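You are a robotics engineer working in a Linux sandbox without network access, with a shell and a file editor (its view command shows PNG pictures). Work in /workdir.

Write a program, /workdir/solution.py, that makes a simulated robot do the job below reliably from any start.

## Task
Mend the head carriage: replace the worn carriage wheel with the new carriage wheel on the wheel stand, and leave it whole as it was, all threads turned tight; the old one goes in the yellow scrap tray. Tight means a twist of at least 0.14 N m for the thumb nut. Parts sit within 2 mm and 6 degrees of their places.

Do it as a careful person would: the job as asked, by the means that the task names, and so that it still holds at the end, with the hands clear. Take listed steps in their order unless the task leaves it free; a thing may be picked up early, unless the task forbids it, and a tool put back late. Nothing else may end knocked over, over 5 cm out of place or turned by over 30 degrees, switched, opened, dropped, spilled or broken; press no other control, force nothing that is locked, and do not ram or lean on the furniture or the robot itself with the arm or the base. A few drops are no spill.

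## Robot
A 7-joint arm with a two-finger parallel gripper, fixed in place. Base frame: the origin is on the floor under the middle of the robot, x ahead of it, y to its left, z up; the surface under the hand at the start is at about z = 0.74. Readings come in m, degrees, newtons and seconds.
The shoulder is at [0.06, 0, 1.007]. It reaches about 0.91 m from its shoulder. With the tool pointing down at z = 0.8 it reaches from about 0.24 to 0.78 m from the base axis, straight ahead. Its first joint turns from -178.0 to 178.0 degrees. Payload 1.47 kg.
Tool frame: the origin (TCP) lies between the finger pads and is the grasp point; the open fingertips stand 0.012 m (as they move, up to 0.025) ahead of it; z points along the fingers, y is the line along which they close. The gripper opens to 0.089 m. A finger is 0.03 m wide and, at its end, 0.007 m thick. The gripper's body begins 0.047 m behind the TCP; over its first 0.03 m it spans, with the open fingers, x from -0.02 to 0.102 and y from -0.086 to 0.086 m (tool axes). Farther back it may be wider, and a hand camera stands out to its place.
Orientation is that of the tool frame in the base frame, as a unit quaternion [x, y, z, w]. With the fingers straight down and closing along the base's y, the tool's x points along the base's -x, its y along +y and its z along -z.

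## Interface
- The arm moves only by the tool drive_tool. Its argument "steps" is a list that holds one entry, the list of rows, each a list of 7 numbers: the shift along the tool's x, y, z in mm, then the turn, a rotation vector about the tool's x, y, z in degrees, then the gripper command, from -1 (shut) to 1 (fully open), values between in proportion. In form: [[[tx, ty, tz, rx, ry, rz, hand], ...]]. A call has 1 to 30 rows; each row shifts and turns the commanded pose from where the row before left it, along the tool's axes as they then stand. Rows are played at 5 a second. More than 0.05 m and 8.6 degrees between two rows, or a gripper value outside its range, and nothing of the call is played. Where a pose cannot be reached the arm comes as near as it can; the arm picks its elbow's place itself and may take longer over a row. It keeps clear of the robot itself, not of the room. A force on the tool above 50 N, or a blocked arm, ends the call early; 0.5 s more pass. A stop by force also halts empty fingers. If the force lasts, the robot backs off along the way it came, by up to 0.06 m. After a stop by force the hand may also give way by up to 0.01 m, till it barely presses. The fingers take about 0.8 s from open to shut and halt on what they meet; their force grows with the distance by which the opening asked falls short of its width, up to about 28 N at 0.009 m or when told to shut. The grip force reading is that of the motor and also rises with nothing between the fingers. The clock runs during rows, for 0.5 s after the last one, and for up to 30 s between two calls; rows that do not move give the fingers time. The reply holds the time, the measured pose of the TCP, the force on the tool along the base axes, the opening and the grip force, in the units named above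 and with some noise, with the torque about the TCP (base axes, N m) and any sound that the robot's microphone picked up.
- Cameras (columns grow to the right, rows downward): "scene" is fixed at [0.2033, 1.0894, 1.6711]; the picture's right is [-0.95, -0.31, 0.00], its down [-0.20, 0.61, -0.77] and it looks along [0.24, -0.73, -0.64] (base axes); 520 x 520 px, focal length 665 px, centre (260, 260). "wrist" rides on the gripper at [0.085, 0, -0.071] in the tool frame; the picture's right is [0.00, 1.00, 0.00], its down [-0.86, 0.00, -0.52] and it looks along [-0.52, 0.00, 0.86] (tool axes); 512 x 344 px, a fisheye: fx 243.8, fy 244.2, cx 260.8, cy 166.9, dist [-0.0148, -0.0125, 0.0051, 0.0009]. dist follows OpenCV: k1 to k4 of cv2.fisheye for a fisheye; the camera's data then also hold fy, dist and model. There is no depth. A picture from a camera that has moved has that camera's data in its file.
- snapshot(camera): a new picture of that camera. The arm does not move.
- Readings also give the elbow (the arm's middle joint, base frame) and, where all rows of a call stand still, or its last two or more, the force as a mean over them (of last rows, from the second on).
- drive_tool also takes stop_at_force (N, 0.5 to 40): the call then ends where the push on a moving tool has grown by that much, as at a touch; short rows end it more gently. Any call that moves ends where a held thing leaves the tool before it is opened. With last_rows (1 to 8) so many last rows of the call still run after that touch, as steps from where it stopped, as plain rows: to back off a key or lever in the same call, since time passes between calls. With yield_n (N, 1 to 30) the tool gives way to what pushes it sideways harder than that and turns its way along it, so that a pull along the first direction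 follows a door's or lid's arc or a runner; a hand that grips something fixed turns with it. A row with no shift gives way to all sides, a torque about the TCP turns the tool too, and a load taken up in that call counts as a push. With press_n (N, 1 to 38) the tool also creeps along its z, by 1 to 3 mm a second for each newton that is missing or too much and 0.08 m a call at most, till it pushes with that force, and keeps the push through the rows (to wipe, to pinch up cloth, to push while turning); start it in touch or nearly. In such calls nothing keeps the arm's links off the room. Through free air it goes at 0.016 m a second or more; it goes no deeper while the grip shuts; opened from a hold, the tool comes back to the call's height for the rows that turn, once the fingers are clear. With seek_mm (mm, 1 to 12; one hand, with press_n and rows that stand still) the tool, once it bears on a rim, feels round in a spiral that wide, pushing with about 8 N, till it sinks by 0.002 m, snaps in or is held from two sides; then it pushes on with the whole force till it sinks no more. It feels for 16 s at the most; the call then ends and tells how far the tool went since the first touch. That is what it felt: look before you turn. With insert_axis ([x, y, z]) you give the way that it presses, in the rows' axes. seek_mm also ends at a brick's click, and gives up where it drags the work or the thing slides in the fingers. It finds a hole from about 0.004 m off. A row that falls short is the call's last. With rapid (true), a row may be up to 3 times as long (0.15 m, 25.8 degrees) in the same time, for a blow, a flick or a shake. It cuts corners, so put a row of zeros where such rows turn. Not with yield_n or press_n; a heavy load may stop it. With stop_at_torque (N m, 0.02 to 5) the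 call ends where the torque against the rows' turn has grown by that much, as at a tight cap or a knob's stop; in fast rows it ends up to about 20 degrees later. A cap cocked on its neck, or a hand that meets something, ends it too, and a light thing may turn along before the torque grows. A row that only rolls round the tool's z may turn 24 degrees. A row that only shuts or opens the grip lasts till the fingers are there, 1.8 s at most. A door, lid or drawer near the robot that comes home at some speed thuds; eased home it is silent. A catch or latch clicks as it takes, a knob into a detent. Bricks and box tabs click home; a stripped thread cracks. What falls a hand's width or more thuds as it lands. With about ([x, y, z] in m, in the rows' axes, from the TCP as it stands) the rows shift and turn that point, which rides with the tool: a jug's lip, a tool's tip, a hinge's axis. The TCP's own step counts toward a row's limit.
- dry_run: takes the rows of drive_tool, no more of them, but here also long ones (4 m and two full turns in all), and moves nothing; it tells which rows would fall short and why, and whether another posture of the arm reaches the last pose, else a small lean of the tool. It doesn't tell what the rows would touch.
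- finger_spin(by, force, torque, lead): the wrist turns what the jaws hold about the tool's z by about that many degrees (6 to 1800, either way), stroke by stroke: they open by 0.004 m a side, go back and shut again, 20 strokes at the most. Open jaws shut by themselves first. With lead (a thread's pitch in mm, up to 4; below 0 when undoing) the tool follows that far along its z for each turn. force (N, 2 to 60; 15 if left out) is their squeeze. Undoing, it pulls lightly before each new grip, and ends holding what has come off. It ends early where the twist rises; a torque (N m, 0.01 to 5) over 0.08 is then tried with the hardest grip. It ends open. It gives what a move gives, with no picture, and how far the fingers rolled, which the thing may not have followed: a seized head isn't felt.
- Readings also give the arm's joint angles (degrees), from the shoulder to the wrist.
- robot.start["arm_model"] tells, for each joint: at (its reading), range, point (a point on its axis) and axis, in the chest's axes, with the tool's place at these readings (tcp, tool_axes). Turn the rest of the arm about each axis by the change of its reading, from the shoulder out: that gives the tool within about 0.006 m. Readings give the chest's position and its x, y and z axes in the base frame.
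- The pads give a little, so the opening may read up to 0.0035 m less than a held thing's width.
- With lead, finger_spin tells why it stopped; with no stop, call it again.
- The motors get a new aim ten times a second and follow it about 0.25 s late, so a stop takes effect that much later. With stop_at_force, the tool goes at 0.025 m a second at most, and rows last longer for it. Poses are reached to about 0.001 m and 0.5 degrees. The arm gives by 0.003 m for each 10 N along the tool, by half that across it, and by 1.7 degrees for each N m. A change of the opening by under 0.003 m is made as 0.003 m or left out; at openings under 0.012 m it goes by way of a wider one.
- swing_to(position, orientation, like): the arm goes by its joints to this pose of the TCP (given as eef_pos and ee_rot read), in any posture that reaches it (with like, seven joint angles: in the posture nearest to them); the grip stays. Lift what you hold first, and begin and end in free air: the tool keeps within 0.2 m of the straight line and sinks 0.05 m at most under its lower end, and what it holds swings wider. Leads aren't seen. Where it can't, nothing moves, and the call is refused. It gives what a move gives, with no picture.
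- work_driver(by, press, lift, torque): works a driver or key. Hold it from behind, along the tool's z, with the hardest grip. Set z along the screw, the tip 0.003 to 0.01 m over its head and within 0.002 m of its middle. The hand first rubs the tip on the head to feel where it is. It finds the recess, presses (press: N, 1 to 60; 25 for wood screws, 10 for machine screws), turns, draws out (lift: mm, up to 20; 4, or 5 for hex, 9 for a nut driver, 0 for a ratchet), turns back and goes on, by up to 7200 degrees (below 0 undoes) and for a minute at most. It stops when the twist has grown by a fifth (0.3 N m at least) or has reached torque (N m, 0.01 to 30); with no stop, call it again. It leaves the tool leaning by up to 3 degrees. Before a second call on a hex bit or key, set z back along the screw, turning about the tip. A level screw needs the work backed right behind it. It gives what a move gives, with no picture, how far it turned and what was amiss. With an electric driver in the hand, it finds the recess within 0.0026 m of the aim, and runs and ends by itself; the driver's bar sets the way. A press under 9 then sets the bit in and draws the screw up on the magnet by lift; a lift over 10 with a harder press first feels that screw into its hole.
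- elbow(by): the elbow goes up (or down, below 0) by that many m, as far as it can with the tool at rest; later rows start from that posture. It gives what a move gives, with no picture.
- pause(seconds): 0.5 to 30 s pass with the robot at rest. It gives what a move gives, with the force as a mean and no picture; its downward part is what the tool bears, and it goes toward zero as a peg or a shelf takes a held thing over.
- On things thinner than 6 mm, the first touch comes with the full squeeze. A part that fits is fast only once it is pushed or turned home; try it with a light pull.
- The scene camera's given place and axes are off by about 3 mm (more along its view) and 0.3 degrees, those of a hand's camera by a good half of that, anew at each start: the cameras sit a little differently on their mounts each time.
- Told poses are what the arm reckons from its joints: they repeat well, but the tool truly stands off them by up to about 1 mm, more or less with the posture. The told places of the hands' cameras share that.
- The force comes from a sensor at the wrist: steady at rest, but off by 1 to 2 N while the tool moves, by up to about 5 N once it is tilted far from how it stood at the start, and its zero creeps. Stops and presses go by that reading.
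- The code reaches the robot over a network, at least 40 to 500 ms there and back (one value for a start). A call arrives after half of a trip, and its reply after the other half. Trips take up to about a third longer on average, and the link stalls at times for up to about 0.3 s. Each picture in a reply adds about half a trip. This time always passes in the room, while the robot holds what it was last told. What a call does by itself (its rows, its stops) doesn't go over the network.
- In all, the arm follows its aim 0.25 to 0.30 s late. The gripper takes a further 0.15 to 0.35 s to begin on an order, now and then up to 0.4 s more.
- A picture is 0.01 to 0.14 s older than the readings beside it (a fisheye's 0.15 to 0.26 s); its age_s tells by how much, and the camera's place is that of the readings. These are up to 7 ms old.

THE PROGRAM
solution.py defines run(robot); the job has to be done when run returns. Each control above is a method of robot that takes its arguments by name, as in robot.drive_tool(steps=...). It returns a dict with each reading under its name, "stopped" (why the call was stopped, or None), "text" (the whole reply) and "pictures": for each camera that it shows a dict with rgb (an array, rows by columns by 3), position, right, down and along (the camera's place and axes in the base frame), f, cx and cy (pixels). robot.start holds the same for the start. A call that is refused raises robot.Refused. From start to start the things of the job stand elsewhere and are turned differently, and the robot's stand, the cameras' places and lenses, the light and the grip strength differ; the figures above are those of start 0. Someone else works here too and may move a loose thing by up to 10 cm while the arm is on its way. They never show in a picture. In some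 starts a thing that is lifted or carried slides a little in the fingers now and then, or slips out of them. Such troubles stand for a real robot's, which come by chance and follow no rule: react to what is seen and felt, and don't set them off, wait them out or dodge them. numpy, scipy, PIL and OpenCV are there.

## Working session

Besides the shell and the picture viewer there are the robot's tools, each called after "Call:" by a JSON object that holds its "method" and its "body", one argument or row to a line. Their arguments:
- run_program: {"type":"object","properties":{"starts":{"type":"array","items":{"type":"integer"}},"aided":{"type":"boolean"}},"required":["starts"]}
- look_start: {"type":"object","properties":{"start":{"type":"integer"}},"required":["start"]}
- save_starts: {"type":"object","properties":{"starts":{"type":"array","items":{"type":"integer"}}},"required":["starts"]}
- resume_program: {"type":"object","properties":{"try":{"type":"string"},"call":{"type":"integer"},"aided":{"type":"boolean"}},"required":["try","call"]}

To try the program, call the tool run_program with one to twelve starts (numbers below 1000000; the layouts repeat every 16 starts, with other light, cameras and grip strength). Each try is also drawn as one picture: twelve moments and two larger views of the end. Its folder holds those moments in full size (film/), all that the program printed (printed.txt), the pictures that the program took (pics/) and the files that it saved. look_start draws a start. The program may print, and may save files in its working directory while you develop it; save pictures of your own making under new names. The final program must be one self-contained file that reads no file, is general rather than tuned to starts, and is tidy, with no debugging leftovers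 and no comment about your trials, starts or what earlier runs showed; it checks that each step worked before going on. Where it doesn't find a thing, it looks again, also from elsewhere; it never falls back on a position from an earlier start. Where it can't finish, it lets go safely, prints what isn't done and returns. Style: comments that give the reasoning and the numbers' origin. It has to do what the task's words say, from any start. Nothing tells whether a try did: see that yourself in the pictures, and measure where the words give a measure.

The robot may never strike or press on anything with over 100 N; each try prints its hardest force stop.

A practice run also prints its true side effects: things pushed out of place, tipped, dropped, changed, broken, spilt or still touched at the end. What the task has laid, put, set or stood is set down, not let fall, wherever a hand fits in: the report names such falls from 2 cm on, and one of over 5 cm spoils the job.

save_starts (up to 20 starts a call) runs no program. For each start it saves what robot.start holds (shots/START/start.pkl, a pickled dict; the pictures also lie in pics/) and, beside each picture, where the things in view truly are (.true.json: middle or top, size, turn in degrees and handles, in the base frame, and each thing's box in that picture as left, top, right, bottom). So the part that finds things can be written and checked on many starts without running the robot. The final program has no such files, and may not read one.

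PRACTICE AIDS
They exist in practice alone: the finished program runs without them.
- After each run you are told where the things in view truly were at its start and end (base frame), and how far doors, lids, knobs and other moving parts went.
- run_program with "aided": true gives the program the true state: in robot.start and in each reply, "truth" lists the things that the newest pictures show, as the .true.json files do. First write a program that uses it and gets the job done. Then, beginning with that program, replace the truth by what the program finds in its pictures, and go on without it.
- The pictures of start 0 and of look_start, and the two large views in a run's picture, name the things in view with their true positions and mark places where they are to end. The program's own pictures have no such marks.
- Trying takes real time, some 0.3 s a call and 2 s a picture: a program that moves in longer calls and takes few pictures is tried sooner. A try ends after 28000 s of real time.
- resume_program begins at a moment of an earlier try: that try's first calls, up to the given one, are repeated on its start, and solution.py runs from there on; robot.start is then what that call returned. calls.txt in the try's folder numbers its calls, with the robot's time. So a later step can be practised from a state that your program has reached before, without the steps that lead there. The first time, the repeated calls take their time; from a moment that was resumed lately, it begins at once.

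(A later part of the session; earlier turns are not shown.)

```bash
cd /workdir; cat dev/src/a_models.py dev/src/b_vision.py
```

```text
"""Replace the worn wheel of the head carriage.

The three thumb nuts are unscrewed and the front plate is lifted off; the worn wheel goes into the
scrap tray and the new one onto its stud; plate and nuts go back and the nuts are tightened.
Every step looks at its part with the wrist camera, acts, and looks again until the part is seen
where it belongs, so a part that was moved or has slipped is simply found and fetched anew.

Lengths are in metres and angles in degrees. The hand's attitude is (yaw, pitch, roll): at zero
the fingers point down and the camera is on the side away from the robot; positive pitch lowers
the camera. Sizes of the parts and the fingers were measured in rectified camera pictures.
"""
from dataclasses import dataclass, field
from functools import partial
from itertools import chain, islice

import cv2
import numpy as np
from scipy import ndimage
from scipy.optimize import least_squares, minimize
from scipy.spatial.transform import Rotation

UP = np.array([0.0, 0.0, 1.0])


class Mishap(Exception):
    """A step went wrong in a way that is worth another attempt."""


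class GiveUp(Exception):
    """The job cannot be finished."""


# ---------------------------------------------------------------------------------- geometry

def rotation(yaw=0.0, pitch=0.0, roll=0.0):
    return Rotation.from_euler("ZYX", [yaw, pitch, roll], degrees=True).as_matrix()


def angles_of(axes):
    return Rotation.from_matrix(axes).as_euler("ZYX", degrees=True)


def wrap(angle):
    return (angle + 180.0) % 360.0 - 180.0


def heading(vector):
    return np.degrees(np.arctan2(vector[1], vector[0]))


def apart(a, b):
    """Horizontal distance."""
    return np.linalg.norm(np.asarray(a)[..., :2] - np.asarray(b)[..., :2], axis=-1)


def at_height(point, z):
    return np.array([point[0], point[1], z])


@dataclass
class Pose:
    position: np.ndarray
    axes: np.ndarray = field(default_factory=partial(np.eye, 3))

    def apply(self, points):
        return np.asarray(points) @ self.axes.T + self.position

    def __matmul__(self, other):
        return Pose(self.apply(other.position), self.axes @ other.axes)

    def inverse(self):
        return Pose(-self.position @ self.axes, self.axes.T)

    def shifted(self, shift):
        return Pose(self.position + shift, self.axes)

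    def at_height(self, z):
        return Pose(at_height(self.position, z), self.axes)

    def towards(self, other, share):
        """The pose on the way to another; the yaw never passes 180, where the wrist has its stops."""
        first, last = angles_of(self.axes), angles_of(other.axes)
        return Pose(self.position + share * (other.position - self.position),
                    rotation(*(first + share * (last - first))))

    def way_to(self, other, step, turn):
        """Poses up to the other one that lie at most `step` and `turn` apart."""
        count = max(np.linalg.norm(other.position - self.position) / step,
                    abs(angles_of(other.axes) - angles_of(self.axes)).sum() / turn)
        return [self.towards(other, share) for share in np.linspace(0, 1, int(count) + 2)[1:]]

    @property
    def z(self):
        return self.position[2]

    @property
    def yaw(self):
        return heading(self.axes[:, 0])

    @property
    def tilt(self):
        return np.degrees(np.arccos(np.clip(self.axes[2, 2], -1.0, 1.0)))


def prism(corners, radius, low, high):
    """Points up to 4 mm apart on both rims of a prism whose outline rounds the given corners."""
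    turn = np.linspace(0.0, 2 * np.pi, 24, endpoint=False)
    circle = radius * np.column_stack([np.cos(turn), np.sin(turn)])
    hull = cv2.convexHull(np.float32([corner + circle for corner in corners]).reshape(-1, 2))[:, 0]
    rim = np.vstack([np.linspace(a, b, 1 + int(apart(a, b) / 0.004), endpoint=False)
                     for a, b in zip(hull, np.roll(hull, -1, axis=0))])
    return np.vstack([np.column_stack([rim, np.full(len(rim), z)]) for z in (low, high)])


def cylinder(radius, low, high):
    return prism([(0.0, 0.0)], radius, low, high)


def box(half_x, half_y, low, high):
    return prism([(x, y) for x in (-half_x, half_x) for y in (-half_y, half_y)], 1e-4, low, high)


def level_grid(centre, counts, step, yaw=0.0):
    """Points of a horizontal grid that reaches `counts` steps to either side of the centre."""
    x, y = np.meshgrid(*(np.arange(-n, n + 1) * step for n in counts), indexing="ij")
    return Pose(centre, rotation(yaw)).apply(np.stack([x, y, np.zeros_like(x)], axis=-1))


# ------------------------------------------------------------------------------------- parts

MARK_STEP = 0.0004  # grid of the rectified pictures in which marks are matched: under one pixel


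def ring_pattern(radii_mm, shades, centres=((0.0, 0.0),)):
    """Picture of rings round the centres with the given shade at each radius; NaN at other radii."""
    count = round((radii_mm[-1] / 1000 + np.max(centres)) / MARK_STEP)
    grid = level_grid(np.zeros(3), (count, count), MARK_STEP)
    radius = np.min([apart(grid, centre) for centre in centres], axis=0) * 1000
    return np.float32(np.interp(radius, radii_mm, shades, left=np.nan, right=np.nan))


@dataclass(eq=False)
class Kind:
    """A kind of part, in a frame whose origin is the grasp point and whose z is up in use."""
    colour: str
    solids: list                # convex solids as (points, 1 if they show the colour, else 0)
    width: float = 0.0          # between the pads
    mark: np.ndarray = None     # pattern on the top face that pins down the position
    mark_z: float = 0.0

    def __post_init__(self):
        self.points = np.vstack([points for points, _ in self.solids])
        self.bottom = self.points[:, 2].min()
        self.radius = apart(self.points, (0.0, 0.0)).max()


# The studs in the frame of the front plate: the rear pair, then the one at the apex.
STUDS = np.array([[0.023, -0.028, 0.0], [0.023, 0.028, 0.0], [-0.038, 0.0, 0.0]])
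BORE = cylinder(0.0026, 0.0, 0.0)

# The marks: the nut's dark bore, the bearing's two bright races, the two screws on the block.
NUT = Kind("gold", [(cylinder(0.0055, -0.0093, -0.0047), 1), (cylinder(0.0123, -0.0047, 0.0047), 1)],
           0.024, ring_pattern([0, 2.0, 3.2, 5.5], [0.3, 0, 1, 1]), 0.0047)
WHEEL = Kind("", [(cylinder(0.012, -0.005, 0.005), 1)],
             0.024, ring_pattern([2.4, 3.7, 5.2, 5.9, 7.4, 8.4], [0.3, 0.9, 0, 0, 1, 0.6]), 0.005)
PLATE = Kind("red", [(STUDS - 0.0195 * UP, 1),                       # its spacers
                     (prism(STUDS[:, :2], 0.012, -0.013, -0.010), 1),
                     (box(0.011, 0.009, -0.010, 0.007), 0)],         # the black block on it
             0.018, ring_pattern([0, 2.0, 3.4, 6.0], [1, 1, 0, 0], [(-0.006, 0), (0.006, 0)]), 0.008)
TRAY = Kind("yellow", [(prism([(x, y) for x in (-0.044, 0.044) for y in (-0.054, 0.054)],
                              0.006, 0.0, 0.025), 1)])
STAND = Kind("green", [(box(0.025, 0.025, 0.0, 0.004), 1)])

# Heights over the table of the parts' grasp points when they are in place, and of the studs' tips.
NUT_SEAT, WHEEL_SEAT, PLATE_SEAT, STUD_TIP = 0.0428, 0.019, 0.0435, 0.039
WHEEL_ON_STAND, TRAY_FLOOR = 0.017, 0.004

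# What stays of the carriage, over the table under the plate's origin: base, back plate and studs.
CARRIAGE = [box(0.049, 0.048, 0.0, 0.004) - [0.0085, 0.0, 0.0], prism(STUDS[:, :2], 0.012, 0.0, 0.012),
            *(stud + cylinder(0.003, 0.0, STUD_TIP) for stud in STUDS)]
CARRIAGE_RADIUS = 0.075  # with its fixing tabs


@dataclass(eq=False)
class Part:
    name: str
    kind: Kind
    pose: Pose                  # as last seen, or where it was last let go of
    seat: Pose = None           # its place on the carriage
    seated: bool = True         # known to be on its stud, from where nobody can have moved it
    level: bool = True          # lies flat on something of known height
    lost: bool = False          # has left the fingers and has not been seen since
    worn: bool = False
    tight: bool = False
    blocked_yaws: list = field(default_factory=list)  # at which the fingers could not get round it


# ------------------------------------------------------------------------------------ vision

# Hue range (degrees) and least saturation of each colour, once the table is made neutral grey.
# Brass has a hue of 39 and the tray of 48; saturations are half of what the surfaces show.
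COLOURS = {"gold": (24, 43.5, 0.37), "yellow": (44, 62, 0.4), "red": (-15, 15, 0.5),
           "green": (110, 160, 0.28)}
MARK_MATCH = 0.45    # a mark in plain view correlates by 0.7 to 0.95, other things by up to 0.44
OUTLINE_MATCH = 0.6  # a part in plain view fills its outline by 0.8 to 0.98
WORN_SHADE = 0.4     # against the table, a sound black tyre has 0.15 to 0.3, a worn grey one 0.5 to 0.7


class View:
    """A picture of the wrist camera together with the camera's model."""

    def __init__(self, picture, white, mount, fingers_open):
        self.rgb = np.float32(picture["rgb"] / white)
        self.grey = self.rgb.mean(axis=2)
        self.focal = np.array([picture["f"], picture["fy"]])
        self.centre = np.array([picture["cx"], picture["cy"]])
        self.distortion = np.asarray(picture["dist"])
        u, _, vt = np.linalg.svd(np.column_stack([picture[k] for k in ("right", "down", "along")]))
        self.told = Pose(np.asarray(picture["position"], float), u @ vt)
        self.remount(mount)
        self.maps = {}
        # The fingers fill the picture from 25 rows under its centre, but for the gap between open
        # ones; the lens leaves the corners black.
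        rows, columns = np.indices(self.grey.shape) - self.centre[::-1, None, None]
        gap = fingers_open & (abs(columns) < 70) & (rows < 120)
        self.seen = np.float32(((rows < 25) | gap) & (np.hypot(rows, columns) < 245))

    def remount(self, mount):
        """Correct the told camera pose by a shift and a rotation vector in the camera's frame."""
        self.pose = self.told @ Pose(mount[:3], Rotation.from_rotvec(mount[3:]).as_matrix())

    def project(self, points):
        local = (np.asarray(points) - self.pose.position) @ self.pose.axes
        radius = np.hypot(local[..., 0], local[..., 1]) + 1e-12
        angle = np.arctan2(radius, local[..., 2])
        bent = angle * np.polyval([*self.distortion[::-1], 1.0], angle * angle)
        return local[..., :2] * (bent / radius)[..., None] * self.focal + self.centre

    def sample(self, image, points):
        pixels = np.float32(self.project(points))
        return cv2.remap(image, pixels[..., 0], pixels[..., 1], cv2.INTER_LINEAR)

    def ignore(self, part):
        """Blank out a known part, so that it is not taken for a like one."""
        outline = self.project(part.pose.apply(1.1 * part.kind.points))
        cv2.fillConvexPoly(self.seen, cv2.convexHull(np.int32(outline.round())), 0)
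        self.maps.clear()

    def evidence(self, colour):
        """Per pixel: 1 where the colour shows, -1 where another does, 0 where there is no telling."""
        if colour not in self.maps:
            hue, saturation, value = cv2.split(
                cv2.cvtColor(cv2.GaussianBlur(self.rgb, (0, 0), 0.8), cv2.COLOR_RGB2HSV))
            low, high, least = COLOURS[colour]
            shows = ((hue - low) % 360 < high - low) & (saturation > least) & (value > 0.15)
            result = np.float32(np.where(shows, 1, -1))
            # Glare clips the red channel first, which turns brass a paler yellow than the tray, then white.
            glare = (value > 1.15) & (self.rgb[..., 1] > 0.7 * value) & (saturation < 0.69)
            if colour == "gold":
                result[glare] = saturation[glare] > 0.2
                surround = cv2.morphologyEx(value, cv2.MORPH_CLOSE, np.ones((13, 13), np.uint8))
                result[value < 0.55 * surround] = -1  # the bore
            elif colour == "red":
                result[glare | (self.evidence("gold") > 0)] = 0  # nuts may hide the plate's corners
            self.maps[colour] = result * self.seen
        return self.maps[colour]

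    def overlap(self, kind, pose):
        """Evidence summed over the pixels that the part would colour, and their number."""
        solids = list(kind.solids)
        if kind is NUT:
            facing = (self.pose.position - pose.position) @ pose.axes[:, 2] > 0
            solids.append((BORE + UP * (NUT.mark_z if facing else NUT.bottom), 0))
        outlines = [self.project(pose.apply(points)) for points, _ in solids]
        size = np.array(self.grey.shape[::-1])
        low = np.clip(np.vstack(outlines).min(axis=0), 0, size - 1).astype(int)
        high = np.clip(np.vstack(outlines).max(axis=0) + 2, low + 1, size).astype(int)
        # Drawn at three times the resolution, so that the sum changes smoothly with the pose.
        canvas = np.zeros(3 * (high - low)[::-1], np.uint8)
        for outline, (_, shows) in zip(outlines, solids):
            corners = np.int32(((outline - low) * 3 + 1) * 16)
            cv2.fillConvexPoly(canvas, cv2.convexHull(corners), 255 * shows, shift=4)
        cover = cv2.resize(canvas, tuple(high - low), interpolation=cv2.INTER_AREA) / np.float32(255)
        found = self.evidence(kind.colour)[low[1]:high[1], low[0]:high[0]]
        return float((cover * found).sum()), float((cover * abs(found)).sum())

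    def blob_scores(self, kind, places):
        """On a level grid: how much more of the part's colour shows within its size than round it."""
        size = kind.radius / apart(places[0, 0], places[0, 1])
        shows = np.maximum(self.sample(self.evidence(kind.colour), places), 0)
        return cv2.GaussianBlur(shows, (0, 0), 0.4 * size) - cv2.GaussianBlur(shows, (0, 0), 1.2 * size)

    def mark_scores(self, kind, pose, reach):
        """Correlation with the part's mark for level shifts of up to `reach`, and the shifted places."""
        margin = len(kind.mark) // 2
        grid = level_grid(pose.position, [round(reach / MARK_STEP) + margin] * 2, MARK_STEP, pose.yaw)
        patch = self.sample(self.grey, grid + kind.mark_z * UP)
        # A faint checker keeps blank patches from correlating by chance.
        patch += 0.015 * (np.indices(patch.shape).sum(axis=0) % 2 * 2 - 1)
        scores = cv2.matchTemplate(patch, np.nan_to_num(kind.mark), cv2.TM_CCOEFF_NORMED,
                                   mask=np.uint8(np.isfinite(kind.mark)))
        return scores, grid[margin:-margin, margin:-margin]

    def seen_mark_scores(self, kind, pose, reach):
        """The same, with nothing counted that belongs to the fingers or to an ignored part."""
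        scores, places = self.mark_scores(kind, pose, reach)
        return scores * self.sample(self.seen, places + kind.mark_z * UP), places

    def find_mark(self, kind, pose, reach=0.006):
        """Where the level part lies, near the given pose and at its height; None if it does not."""
        scores, places = self.mark_scores(kind, pose, reach)
        peak = places[np.unravel_index(scores.argmax(), scores.shape)]
        if scores.max() < MARK_MATCH or apart(peak, pose.position) > reach - MARK_STEP:
            return None
        weights = np.maximum(scores - 0.85 * scores.max(), 0) * (apart(places, peak) < 0.002)
        return np.tensordot(weights, places, 2) / weights.sum()

    def candidates(self, kind, centre, reach):
        """Places round `centre`, and at its height, where the picture may show such a part; best first."""
        if kind is WHEEL:
            (scores, places), least = self.seen_mark_scores(kind, Pose(centre), reach), MARK_MATCH
        else:
            places = level_grid(centre, [round(reach / 0.002)] * 2, 0.002)
            scores, least = self.blob_scores(kind, places), 0.2  # a whole part scores about 0.6
        found = []
        while scores.max() > least and len(found) < 6:
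            found.append(places[np.unravel_index(scores.argmax(), scores.shape)])
            scores[apart(places, found[-1]) < 1.6 * kind.radius] = least
        return found

    def tyre_shade(self, position):
        return float(np.median(self.sample(self.grey, [position + cylinder(0.010, 0.004, 0.004)])))

    def bare_table(self, places):
        """Which places of a grid on the table show nothing but its even grey top."""
        smooth = cv2.GaussianBlur(self.rgb, (0, 0), 1.2) + 0.02
        colourful = smooth.min(axis=2) < 0.85 * smooth.max(axis=2)
        edges = cv2.morphologyEx(np.log(smooth.mean(axis=2)), cv2.MORPH_GRADIENT, np.ones((3, 3))) > 0.07
        plain = self.sample(self.seen * ~(colourful | edges), places) > 0.9
        # Walls, floor and paper are plain as well, but edges part them from the table.
        plain = cv2.erode(np.uint8(plain), np.ones((3, 3)))
        _, labels = cv2.connectedComponents(plain, connectivity=4)
        middle = labels[apart(places, places.mean(axis=(0, 1))) < 0.15]
        return labels == np.bincount(middle, minlength=2)[1:].argmax() + 1


def fit_outline(views, kind, start, table, free, rounds):
    """Pose whose outline best covers the part's colour, with the evidence for it and its match.

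    `free` indexes what may change among x, y, z and the turns about these axes.
    """
    def varied(base, values):
        change = np.zeros(6)
        change[free] = values
        turn = Rotation.from_rotvec(change[3:] / kind.radius).as_matrix()
        return Pose(base.position + change[:3], turn @ base.axes)

    def cost(values):
        trial = varied(pose, values)
        sunk = max(table - 0.001 - trial.apply(kind.points)[:, 2].min(), 0.0)
        return 30 * sunk - sum(view.overlap(kind, trial)[0] for view in views) / area

    pose = start
    area = sum(view.overlap(kind, start)[1] for view in views) + 1.0
    for size in 0.3 * kind.radius * 0.4 ** np.arange(rounds):
        simplex = np.vstack([np.zeros(len(free)), size * np.eye(len(free))])
        pose = varied(pose, minimize(cost, simplex[0], method="Nelder-Mead", options={
            "initial_simplex": simplex, "xatol": size / 25, "fatol": 1.0}).x)
    found, expected = np.sum([view.overlap(kind, pose) for view in views], axis=0)
    return pose, found, found / max(expected, 0.5 * area)


def best_outline(views, kind, starts, table, free):
    """The best fit that the starting poses lead to, or None if even that is a poor match."""
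    rough = sorted((fit_outline(views, kind, start, table, free, 1) for start in starts),
                   key=lambda fit: -fit[1])
    pose, _, match = max((fit_outline(views, kind, fit[0], table, free, 3) for fit in rough[:3]),
                         key=lambda fit: fit[1])
    return pose if match > OUTLINE_MATCH else None


def likely_turns(views, kind, position):
    """The level poses at the position that suit the pictures best."""
    return sorted((Pose(position, rotation(yaw)) for yaw in range(-180, 180, 20)),
                  key=lambda pose: -sum(view.overlap(kind, pose)[0] for view in views))[:6]


def fit_level(views, kind, position, table):
    """Pose of a part that stands level at the height of `position`; one view will do."""
    return best_outline(views, kind, likely_turns(views, kind, position), table, [0, 1, 5])


def fit_mark(views, kind, place, reach, heights):
    """Pose of a level part from where its mark coincides in several views, or None."""
    best, found = MARK_MATCH, None
    for z in heights:
        matches = [view.seen_mark_scores(kind, Pose(at_height(place, z)), reach) for view in views]
        # Something may hide the mark from one side, so the poorest view counts less.
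        scores = np.average(np.sort([scores for scores, _ in matches], axis=0), axis=0,
                            weights=[0.3] + [1.0] * (len(views) - 1))
        if scores.max() > best:
            best = scores.max()
            found = Pose(matches[0][1][np.unravel_index(scores.argmax(), scores.shape)])
    return found


def fit_part(views, kind, place, table):
    """Pose of the part near `place`, however it lies, from several views; None if there is none."""
    if kind is WHEEL:  # it always falls flat, as its tread is a narrow ridge
        return fit_mark(views, WHEEL, place, 0.02, table + np.arange(0.003, 0.046, 0.001))
    # Where the views agree on the colour gives a first position, whatever the part lies on.
    cloud = np.stack([level_grid(at_height(place, table + z), (24, 24), kind.radius / 8)
                      for z in np.arange(0.005, 0.055, 0.005)])
    agreed = np.sum([[view.blob_scores(kind, layer) for layer in cloud] for view in views], axis=0)
    if agreed.max() < 0.25 * len(views):  # no more than the corner of something larger would give
        return None
    middle = cloud[np.unravel_index(agreed.argmax(), agreed.shape)]
    if kind is PLATE:
        return best_outline(views, PLATE, likely_turns(views, PLATE, middle + 0.01 * UP), table, range(6))
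    attitudes = [(0, 0), (0, 180)] + [(yaw, 75) for yaw in range(0, 360, 60)]
    pose = best_outline(views, NUT, [Pose(middle, rotation(*a)) for a in attitudes], table, range(6))
    if pose is not None and pose.tilt < 22:  # the outline leaves the tilt open by about 15 degrees
        return fit_mark(views, NUT, pose.position, 0.005, pose.z + np.arange(-0.008, 0.008, 0.001))
    return pose


def fit_mount(views, plate):
    """Error of the camera's mounting and the plate's exact pose, from the nuts' bores in several views.

    Turning the hand moves the camera's error round with it, which tells it from the plate's.
    """
    nuts = STUDS + (NUT_SEAT - PLATE_SEAT) * UP
    sightings = []
    for view in views:
        for nut in nuts:
            found = view.find_mark(NUT, Pose(plate.apply(nut)), 0.008)
            if found is not None:
                sightings.append((view, nut + NUT.mark_z * UP, view.project(found + NUT.mark_z * UP)))

    def moved(values):
        return Pose(plate.position + [*values[6:8], 0.0], rotation(plate.yaw + values[8]))

    def misfit(values):
        for view in views:
            view.remount(values[:6])
        pixels = [view.project(moved(values).apply(bore)) - pixel for view, bore, pixel in sightings]
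        # Scaled by what is to be expected: half a pixel, and the mount's stated 2 mm and 0.2 degrees.
        return np.concatenate([np.ravel(pixels) / 0.5, values[:3] / 0.002, values[3:6] / np.radians(0.2)])

    if len(sightings) <= 2 * len(views):
        raise Mishap("the thumb nuts are not in sight")
    result = least_squares(misfit, np.zeros(9), loss="soft_l1", x_scale=[0.002] * 8 + [1.0])
    if np.median(abs(result.fun)) > 2:
        raise Mishap("the views of the carriage do not agree")
    return result.x[:6], moved(result.x)
```

```bash
cd /workdir; cat dev/src/c_arm.py dev/src/d_bench.py
```

```text
# --------------------------------------------------------------------------------------- arm

SHOULDER = np.array([0.06, 0.0, 1.007])
WIDE_OPEN, SHUT = 0.0887, 0.0
FINGERTIP = 0.0032  # by which the fingertips reach past the grasp point when they are 30 mm apart
# The hand's frame has z up and its origin, the grasp point, 21 mm ahead of the TCP: the parts are low.
TOOL_IN_HAND = Pose(0.021 * UP, np.diag([1.0, -1.0, -1.0]))
YAW_LIMIT = 150     # against the arm's own bearing; the last joint's stops lie a little beyond


def bearing(point):
    return heading(point - SHOULDER)


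def row_pose(row):
    return Pose(np.array(row[:3]) / 1000, Rotation.from_rotvec(row[3:6], degrees=True).as_matrix())


def hand_points(opening):
    """The undersides of pads, finger ribs, knuckles, body and wrist in the hand's frame."""
    def patch(xs, ys, z):
        return [(x, side * y, z) for x in xs for y in ys for side in (-1, 1)]

    inner = opening / 2
    return np.array(patch(np.linspace(-0.015, 0.015, 11), inner + np.array([0.0, 0.0035, 0.007]), -FINGERTIP)
                    + patch(np.linspace(-0.015, 0.015, 7), inner + np.array([0.010, 0.014]), 0.006)
                    + patch(np.linspace(-0.015, 0.015, 4), inner + np.array([0.025, 0.04]), 0.035)
                    + patch(np.linspace(-0.02, 0.11, 8), np.linspace(0.01, 0.086, 5), 0.068)
                    + sum((patch([-0.045], [0.01, 0.04], z) for z in np.arange(0.1, 0.25, 0.02)), []))


class Arm:
    """Moves the hand, and keeps track of where it was sent and of whether it still holds its part."""

    def __init__(self, robot):
        self.robot = robot
        self.opening = WIDE_OPEN
        self.holding = False
        self.note(robot.start)
        self.aim = self.hand

    def note(self, reply):
        self.reading = reply
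        tool = Pose(np.array(reply["eef_pos"]), Rotation.from_quat(reply["ee_rot"]).as_matrix())
        self.hand = tool @ TOOL_IN_HAND.inverse()

    @property
    def empty(self):
        """Whether the fingers have met: no part is under 14 mm thick."""
        return self.reading["width"] < 0.010

    def row(self, sink=0.0, turn=0.0, opening=None):
        """A row that goes down the tool's axis and turns clockwise about it."""
        opening = self.opening if opening is None else opening
        return [0.0, 0.0, round(sink * 1000, 1), 0.0, 0.0, float(turn), 2 * opening / WIDE_OPEN - 1]

    def rows_through(self, goals, step, turn=8.0):
        rows, tool = [], self.aim @ TOOL_IN_HAND
        for start, goal in zip([self.aim, *goals], goals):
            for pose in start.way_to(goal, step, turn):
                # The robot takes shifts to 0.1 mm; rounding here lets the next row make up for it.
                change = tool.inverse() @ pose @ TOOL_IN_HAND
                rows.append(np.round(change.position * 1000, 1).tolist()
                            + Rotation.from_matrix(change.axes).as_rotvec(degrees=True).round(2).tolist()
                            + self.row()[6:])
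                tool = tool @ row_pose(rows[-1])
        return rows

    def play(self, rows, **options):
        """Play the rows; False if they were cut short."""
        for first in range(0, len(rows), 30):
            batch = rows[first:first + 30]
            self.note(self.robot.drive_tool(steps=[batch], **options))
            tool = self.aim @ TOOL_IN_HAND
            for row in batch:
                tool = tool @ row_pose(row)
            self.aim = tool @ TOOL_IN_HAND.inverse()
            short = self.reading["stopped"] or np.linalg.norm(self.aim.position - self.hand.position) > 0.008
            if short or "press_n" in options:
                self.aim = self.hand
            if self.holding and (self.empty or "left the tool" in str(self.reading["stopped"])):
                self.holding = False
                raise Mishap("the part slipped out of the fingers")
            if short:
                return False
        return True

    def move(self, *goals, step=0.04):
        """Go through free air. The row at rest lets the pictures, which lag, catch up."""
        if not self.play(self.rows_through(goals, step) + [self.row()]):
            raise Mishap("the arm did not get to where it was sent")
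        # Half of the difference is friction in the joints, the other half is worth making up for.
        self.aim = self.aim.towards(self.hand, 0.5)

    def settle(self, goal):
        """Get as near to the pose as the joints' friction allows."""
        for _ in range(3):
            self.move(goal)
            error = goal.inverse() @ self.hand
            if np.linalg.norm(error.position) < 0.0004 and abs(error.yaw) < 0.3:
                return
            self.aim = self.hand

    def feel(self, goal, step, force):
        """Go towards the pose until something pushes back; True if it did."""
        return not self.play(self.rows_through([goal], step), stop_at_force=force)

    def fingers(self, opening):
        self.opening = opening
        self.holding = self.holding and opening == SHUT
        self.play([self.row()])

    def reaches(self, *goals):
        if any(abs(wrap(goal.yaw - bearing(goal.position))) > YAW_LIMIT or abs(goal.yaw) > 170
               for goal in goals):
            return False
        return "would fall short" not in self.robot.dry_run(steps=[self.rows_through(goals, 0.3, 45)])

    def swing(self, goal):
        """Go by the joints into a plain posture: elbow up, forearm in the arm's plane."""
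        tool = goal @ TOOL_IN_HAND
        self.note(self.robot.swing_to(position=tool.position.tolist(),
                                      orientation=Rotation.from_matrix(tool.axes).as_quat().tolist(),
                                      like=[float(bearing(goal.position)), 10, 0, 110, 0, 60, 0]))
        self.aim = self.hand

    @property
    def twisted(self):
        return max(abs(self.reading["joint angles"][joint]) for joint in (2, 4)) > 35


# ------------------------------------------------------------------------------------- bench

class Bench:
    """What is known of the table and the things on it, as maps round the carriage."""
    CELL, CELLS = 0.002, 220

    def __init__(self, table):
        self.table = table
        self.carriage = None        # the pose of the front plate when it is in place
        self.tray = None
        self.parts = []
        self.places = self.room = self.surveyed = None

    def chart(self, view):
        self.places = level_grid(at_height(self.carriage.position, self.table), [self.CELLS] * 2, self.CELL)
        bare = view.bare_table(self.places)
        self.room = ndimage.distance_transform_edt(bare) * self.CELL
        # The table with the small things that stand on it; beyond may be something tall like the leaflet.
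        grown = ndimage.distance_transform_edt(~bare) * self.CELL < 0.04
        self.surveyed = ndimage.distance_transform_edt(ndimage.binary_fill_holes(grown)) * self.CELL > 0.04
        self.tray = self.find_tray(view, self.carriage.position, 0.45) or self.tray

    def find_tray(self, view, near, reach):
        for place in view.candidates(TRAY, at_height(near, self.table + 0.012), reach):
            pose = fit_level([view], TRAY, at_height(place, self.table), self.table)
            if pose is not None:
                return pose
        return None

    def cells(self, points):
        """Index into the maps."""
        index = np.round((np.asarray(points)[..., :2] - self.places[0, 0, :2]) / self.CELL).astype(int)
        return tuple(np.moveaxis(np.clip(index, 0, 2 * self.CELLS), -1, 0))

    def heights(self, without):
        """Maps of the top of everything but one part: as it is, and widened by 4 mm."""
        solids = [self.carriage.at_height(self.table).apply(points) for points in CARRIAGE]
        solids += [part.pose.apply(points) for part in self.parts if part is not without and not part.lost
                   for points, _ in part.kind.solids]
        tops = np.full(self.room.shape, self.table, np.float32)
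        for points in sorted(solids, key=lambda points: points[:, 2].max()):
            outline = cv2.convexHull(np.int32(np.column_stack(self.cells(points)[::-1])))
            cv2.fillConvexPoly(tops, outline, float(points[:, 2].max()))
        if self.tray is not None:
            rim = self.tray.apply(TRAY.points)
            np.maximum.at(tops, self.cells(rim), rim[:, 2])
        return tops, cv2.dilate(tops, cv2.getStructuringElement(cv2.MORPH_ELLIPSE, (5, 5)))

    def crowding(self, heights, hand, opening):
        """A cost for the hand's pose: 0 if clear, about 1 if close to something, far more if in it."""
        points = hand.apply(hand_points(opening))
        cells = self.cells(points)
        inside, close = (np.clip((tops[cells] - points[:, 2]) / 0.002, 0, 1).sum() for tops in heights)
        return inside + 0.15 * close + 0.03 * (~self.surveyed[cells]).sum()

    def clear_height(self, heights, start, goal, points):
        """Height at which the hand, with these points riding on it, passes 5 mm over everything."""
        lift = []
        for pose in start.at_height(0.0).way_to(goal.at_height(0.0), 0.004, 4.0):
            passing = pose.apply(points)
            # Loose things may have been moved into the way; the tallest of them has 27 mm.
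            lift.append((np.maximum(heights[1][self.cells(passing)], self.table + 0.028) - passing[:, 2]).max())
        return max(lift) + 0.005

    def free_spots(self, radius, near, without=None):
        """Places on the bare table with that much room round them, nearest first."""
        reach = apart(self.places, SHOULDER)
        # Between these distances the hand can point down at any yaw.
        free = (self.room > radius) & (reach > 0.32) & (reach < 0.68)
        for part in self.parts:
            if part is not without and not part.lost:
                free &= apart(self.places, part.pose.position) > radius + part.kind.radius
        scores = np.where(free, -apart(self.places, near), -np.inf)
        spots = []
        while np.isfinite(scores.max()) and len(spots) < 12:
            spots.append(self.places[np.unravel_index(scores.argmax(), scores.shape)])
            scores[apart(self.places, spots[-1]) < 0.04] = -np.inf
        return spots

    def occupy(self, place):
        self.room = np.minimum(self.room, apart(self.places, place))

    def safe_to_visit(self, place):
        """Over the known table, or at least not behind the carriage."""
        return (self.surveyed[self.cells(place)]
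                or 0.25 < apart(place, SHOULDER) < apart(self.carriage.position, SHOULDER))

    def in_tray(self, position):
        x, y, z = self.tray.inverse().apply(position)
        return abs(x) < 0.044 and abs(y) < 0.054 and z < 0.02
```

```bash
cd /workdir; cat dev/src/e_hands.py
```

```text
# -------------------------------------------------------------------------- finding and handling

FINGER_ROOM = 0.010           # by which the fingers open wider than a part
PITCH_RANGE = (-60.0, 17.0)   # beyond it the wrist or the camera meets the table


def grasp_options(part):
    """Ways to grip a part, as (cost, the part's pose, the hand's pose); cost 0 for a straight grip."""
    pose, options = part.pose, []
    if part.kind is PLATE:
        # Across the block. Closing pads straighten a roll, so half of it is enough for the hand.
        for turn in (0, 180):
            yaw, pitch, roll = angles_of(pose.axes @ rotation(turn))
            for lean, share in ((0, 1.0), (0, 0.5), (-20, 1.0)):
                options.append((turn / 60 + abs(lean) / 10 + 1 - share,
                                rotation(yaw, pitch, share * roll) @ rotation(turn),
                                rotation(yaw, min(pitch + lean, PITCH_RANGE[1]), share * roll)))
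    elif 22 <= pose.tilt < 150:
        # A nut on its side is best taken with its top to the camera, from where the hand can tip it up.
        top = heading(pose.axes[:, 2])
        options = [(cost, rotation(top, pose.tilt), rotation(top + turn))
                   for cost, turn in ((0.5, 0), (2, 180), (4, 90), (4, -90))]
    else:
        # Round parts. A lean adds reach, and for an upturned nut it adds to the way it can be tipped.
        leans = ((0.5, PITCH_RANGE[1]), (2, 0)) if pose.tilt >= 150 else ((0, 0), (2, -20))
        options = [(cost, rotation(yaw, 180 * (pose.tilt >= 150)), rotation(yaw, lean))
                   for cost, lean in leans for yaw in range(-170, 171, 10)]
    # The pads are wider than the parts, so close to something else they have to grip off centre.
    return [(cost + abs(shift) * 300, Pose(pose.position, own), Pose(pose.position + shift * axes[:, 0], axes))
            for cost, own, axes in options for shift in (0.0, -0.007, 0.007)]


class Hands:
    """Finds, picks up, carries and sets down the parts."""

    def __init__(self, robot):
        self.robot = robot
        self.arm = Arm(robot)
        self.bench = Bench(0.74)    # the table's stated height, until it has been touched
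        self.white = None
        self.mount = np.zeros(6)
        self.overview = None
        self.held = None
        self.grip = None            # the held part's pose in the hand

    # ---- looking

    def view(self):
        picture = self.robot.snapshot(camera="wrist")["pictures"]["wrist"]
        if self.white is None:      # the middle of the first picture is mostly table
            self.white = np.median(picture["rgb"][80:190, 100:420].reshape(-1, 3), axis=0)
        return View(picture, self.white, self.mount, self.arm.opening == WIDE_OPEN)

    def travel(self, goal, opening):
        """Take the empty hand to the pose, passing 20 mm over the carriage's highest point."""
        arm, safe = self.arm, self.bench.table + 0.075
        if arm.aim.z < safe - 0.002:
            arm.move(arm.aim.at_height(safe), step=0.02)
        arm.opening = opening
        arm.move(*([goal.at_height(safe)] if goal.z < safe else []), goal)

    def chart_table(self):
        """Look straight down from 0.39 m, which shows the table from 0.2 m before the carriage on."""
        centre = self.bench.carriage.position
        axes = rotation(bearing(centre), -25)
        pose = Pose(at_height(centre - 0.15 * rotation(bearing(centre))[:, 0], self.bench.table + 0.27), axes)
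        self.travel(pose, WIDE_OPEN)
        if self.arm.twisted:
            self.arm.swing(pose)
            self.arm.move(pose)
        self.overview = self.view()
        self.bench.chart(self.overview)

    def viewpoints(self, place):
        """Up to three poses in reach that look down on the place from sides at least 60 degrees apart."""
        heights, options, chosen = self.bench.heights(None), [], []
        for turn in range(-120, 121, 20):
            level = rotation(bearing(place) + turn)
            for lean in (0, -15):
                # The camera then stands 0.18 m high and 55 mm off the place.
                position = at_height(place - (0.03 + lean * 0.0018) * level[:, 0], self.bench.table + 0.09)
                pose = Pose(position, level @ rotation(0, lean))
                options.append((self.bench.crowding(heights, pose, 0.03) + abs(turn) / 100 - lean / 5, pose))
        for _, pose in sorted(options, key=lambda option: option[0]):
            if all(abs(pose.yaw - other.yaw) > 55 for other in chosen) and self.arm.reaches(pose):
                chosen.append(pose)
                yield pose
                if len(chosen) == 3:
                    return

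    def view_from(self, pose, part=None):
        self.travel(pose, WIDE_OPEN)
        view = self.view()
        self.ignore_others(view, part)
        return view

    def ignore_others(self, view, part):
        for other in self.bench.parts:
            if part is not None and other is not part and other.kind is part.kind and not other.lost:
                view.ignore(other)

    def places_to_search(self, part):
        """Where the part was last; where the overview hints at it; then all round, as far as it may roll."""
        last = part.pose.position
        yield last
        self.chart_table()
        self.ignore_others(self.overview, part)
        hint = part.kind if part.kind is not WHEEL or part.worn else STAND
        hints = self.overview.candidates(hint, at_height(last, self.bench.table + 0.008), 0.2)
        ring = level_grid(last, (2, 2), 0.1).reshape(-1, 3)
        for place in hints + sorted(ring, key=lambda place: apart(place, last))[1:21]:
            if self.bench.safe_to_visit(place):
                yield place

    def sightings(self, part):
        """Places at which a single picture seems to show the part."""
        found = []
        for centre in self.places_to_search(part):
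            for viewpoint in islice(self.viewpoints(centre), 1):
                view = self.view_from(viewpoint, part)
                places = [place for z in (0.008, 0.02) for place in
                          view.candidates(part.kind, at_height(centre, self.bench.table + z), 0.12)]
                for place in sorted(places, key=lambda place: apart(place, part.pose.position)):
                    if self.bench.safe_to_visit(place) and all(apart(place, other) > 0.015 for other in found):
                        found.append(place)
                        yield place

    def locate(self, part):
        """Find the part, and with it how it lies. It may be moved during a search, so there are two."""
        for place in chain(self.sightings(part), self.sightings(part)):
            views = [self.view_from(pose, part) for pose in self.viewpoints(place)]
            pose = fit_part(views, part.kind, place, self.bench.table) if len(views) > 1 else None
            if pose is not None and (part.kind is not WHEEL or part.worn == (
                    np.median([view.tyre_shade(pose.position) for view in views]) > WORN_SHADE)):
                self.record(part, pose)
                return
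        raise GiveUp(f"the {part.name} is nowhere to be seen")

    def record(self, part, pose):
        """Take over a measured pose; a part that lies flat on something known gets that exact height."""
        table = self.bench.table
        rests = [table - part.kind.bottom]
        if apart(pose.position, part.seat.position) < 0.003:
            rests = [part.seat.z]
        elif part.kind is WHEEL and apart(pose.position, self.bench.carriage.position) > CARRIAGE_RADIUS:
            rests.append(table + WHEEL_ON_STAND)
        rests = [z for z in rests if abs(z - pose.z) < 0.0025 and pose.tilt < 6]
        part.pose = Pose(at_height(pose.position, rests[0]), rotation(pose.yaw)) if rests else pose
        part.level, part.lost = bool(rests), False

    # ---- gripping

    def choose_grasp(self, part):
        """The least crowded grasp in reach; also whether it holds the part straight and in its middle."""
        heights, ranked = self.bench.heights(part), []
        for cost, own, hand in grasp_options(part):
            blocked = sum(abs(wrap(2 * (hand.yaw - yaw))) < 70 for yaw in part.blocked_yaws)
            ranked.append((cost + self.bench.crowding(heights, hand, part.kind.width + FINGER_ROOM)
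                           + 5 * blocked + abs(wrap(hand.yaw - bearing(hand.position))) / 200, cost, own, hand))
        for _, cost, own, hand in sorted(ranked, key=lambda option: option[0]):
            if self.arm.reaches(hand.shifted(0.05 * UP), hand):
                part.pose = own
                return hand, cost == 0 and part.level
        raise GiveUp(f"the {part.name} is out of reach")

    def reach_for(self, part, hand, opening):
        """Put the open fingers round the part, after a last look from 30 mm off."""
        arm = self.arm
        self.travel(hand.shifted(0.03 * hand.axes[:, 2]), opening)
        if part.pose.tilt < 6 and not (part.kind is WHEEL and part.seated):  # a stud hides a wheel's mark
            found = self.view().find_mark(part.kind, part.pose)
            if found is None and part.level:
                part.seated = False
                raise Mishap(f"the {part.name} is no longer where it was")
            if found is not None and part.level:
                hand = hand.shifted(found - part.pose.position)
                part.pose = Pose(found, part.pose.axes)
        arm.settle(hand.shifted(0.02 * hand.axes[:, 2]))
        if arm.feel(hand, 0.002, 5):
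            if np.linalg.norm(arm.hand.position - hand.position) > 0.004:
                part.blocked_yaws.append(hand.yaw)
                raise Mishap(f"the fingers met something beside the {part.name}")
            arm.move(arm.hand.shifted(0.0012 * UP))  # closing fingers must not scrape

    def close_on(self, part):
        arm = self.arm
        arm.fingers(SHUT)
        if arm.empty:
            part.seated = False
            raise Mishap(f"the fingers missed the {part.name}")
        self.held, arm.holding = part, True
        part.seated, part.blocked_yaws = False, []
        grip = arm.hand.inverse() @ part.pose
        self.grip = Pose(grip.position * [1, 0, 1], grip.axes)  # the pads centre it between them

    def seen_grip(self):
        """The held part's pose in the hand as the camera sees it, taking its height to be unchanged."""
        found = self.view().find_mark(self.held.kind, self.arm.hand @ self.grip)
        return None if found is None else Pose(self.arm.hand.inverse().apply(found), self.grip.axes)

    def pick_up(self, part):
        """Grip the part; True if it is held so straight, and is so well seen, that it can be fitted."""
        hand, straight = self.choose_grasp(part)
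        self.reach_for(part, hand, part.kind.width + FINGER_ROOM)
        self.close_on(part)
        if not straight or abs(self.arm.reading["width"] - part.kind.width) > 0.003:
            return False
        self.grip = Pose(self.grip.position)
        seen = self.seen_grip()
        self.grip = seen or self.grip
        return seen is not None

    # ---- carrying

    def carry_over(self, hand):
        """Lift the held part straight up, no higher than the way needs, and take it to above the pose."""
        arm, part = self.arm, self.held
        outline = self.grip.apply(part.kind.points * [1, 1, 0] + part.kind.bottom * UP)
        points = np.vstack([outline, self.grip.apply(part.kind.points), hand_points(part.kind.width)])
        z = max(self.bench.clear_height(self.bench.heights(part), arm.aim, hand, points), hand.z + 0.006)
        if arm.aim.z < z and arm.feel(arm.aim.at_height(z), 0.003, 12):
            raise Mishap(f"the {part.name} is stuck")
        arm.move(hand.at_height(max(z, arm.aim.z)), step=0.02)

    def let_go(self):
        part, self.held = self.held, None
        part.pose = self.arm.hand @ self.grip
        self.arm.fingers(part.kind.width + FINGER_ROOM)

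    def set_down(self, hand):
        """Lower the held part until it rests, which it should with the hand at about this pose."""
        arm = self.arm
        # Fast while well clear, then at 5 mm a second, so that the stop comes within about a millimetre.
        if arm.feel(hand.shifted(0.008 * UP), 0.004, 4):
            self.bench.occupy(hand.position)
            raise Mishap("something stands in the way")
        if not arm.feel(hand.shifted(-0.012 * UP), 0.001, 3):
            raise Mishap("there is nothing to set the part down on")
        self.let_go()

    def resting_pose(self, spot, axes, floor):
        """The hand's pose at which the held part, or else a finger, touches the floor at the spot."""
        points = np.vstack([self.grip.apply(self.held.kind.points), hand_points(self.held.kind.width)])
        return Pose(at_height(spot - axes @ self.grip.position, floor - (points @ axes.T)[:, 2].min()), axes)

    def park(self):
        """Set the held part down on a free spot close by, as upright as the hand can turn it."""
        bench, part, options = self.bench, self.held, []
        heights = bench.heights(part)
        # The pitch that undoes the part's tilt; a nut that is tipped to within 40 degrees falls upright.
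        x, y, z = top = self.grip.axes[:, 2]
        tilt = 180 if z < -0.85 else 0 if abs(y) > 0.7 else np.degrees(np.arctan2(x, z))
        pitch = np.clip(-tilt, *PITCH_RANGE)
        front = top if abs(z) < 0.8 else self.grip.axes[:, 0]
        here = self.arm.hand
        for spot in bench.free_spots(part.kind.radius + (0.02 if part.kind is PLATE else 0.03), here.position, part):
            for yaw in range(-135, 136, 15):
                hand = self.resting_pose(spot, rotation(bearing(spot) + yaw, pitch), bench.table)
                # It should end turned so that it is easy to take again. A hand that leans far is
                # best turned sideways, where it does not fold the wrist against the forearm.
                turned = abs(wrap(heading(hand.axes @ front) - bench.carriage.yaw))
                awkward = abs(abs(yaw) - 90) / 30 if pitch < -30 else turned / 200
                options.append((bench.crowding(heights, hand, part.kind.width + FINGER_ROOM) + awkward
                                + 20 * apart(spot, here.position), hand))
        for _, hand in sorted(options, key=lambda option: option[0]):
            if self.arm.reaches(hand.shifted(0.05 * UP), hand):
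                self.carry_over(hand)
                self.set_down(hand)
                return
        raise GiveUp(f"there is no room to put the {part.name} down")

    def free_hand(self):
        """After a mishap: put down what is still held, or note where it was lost."""
        for _ in range(4):
            if self.held is None or not self.arm.holding:
                break
            try:
                self.park()
            except Mishap as mishap:
                print(f"Putting it down: {mishap}.")
        if self.held is not None:
            self.held.lost = True
            self.let_go()
        elif self.arm.opening == SHUT:
            self.arm.fingers(NUT.width + FINGER_ROOM)
```

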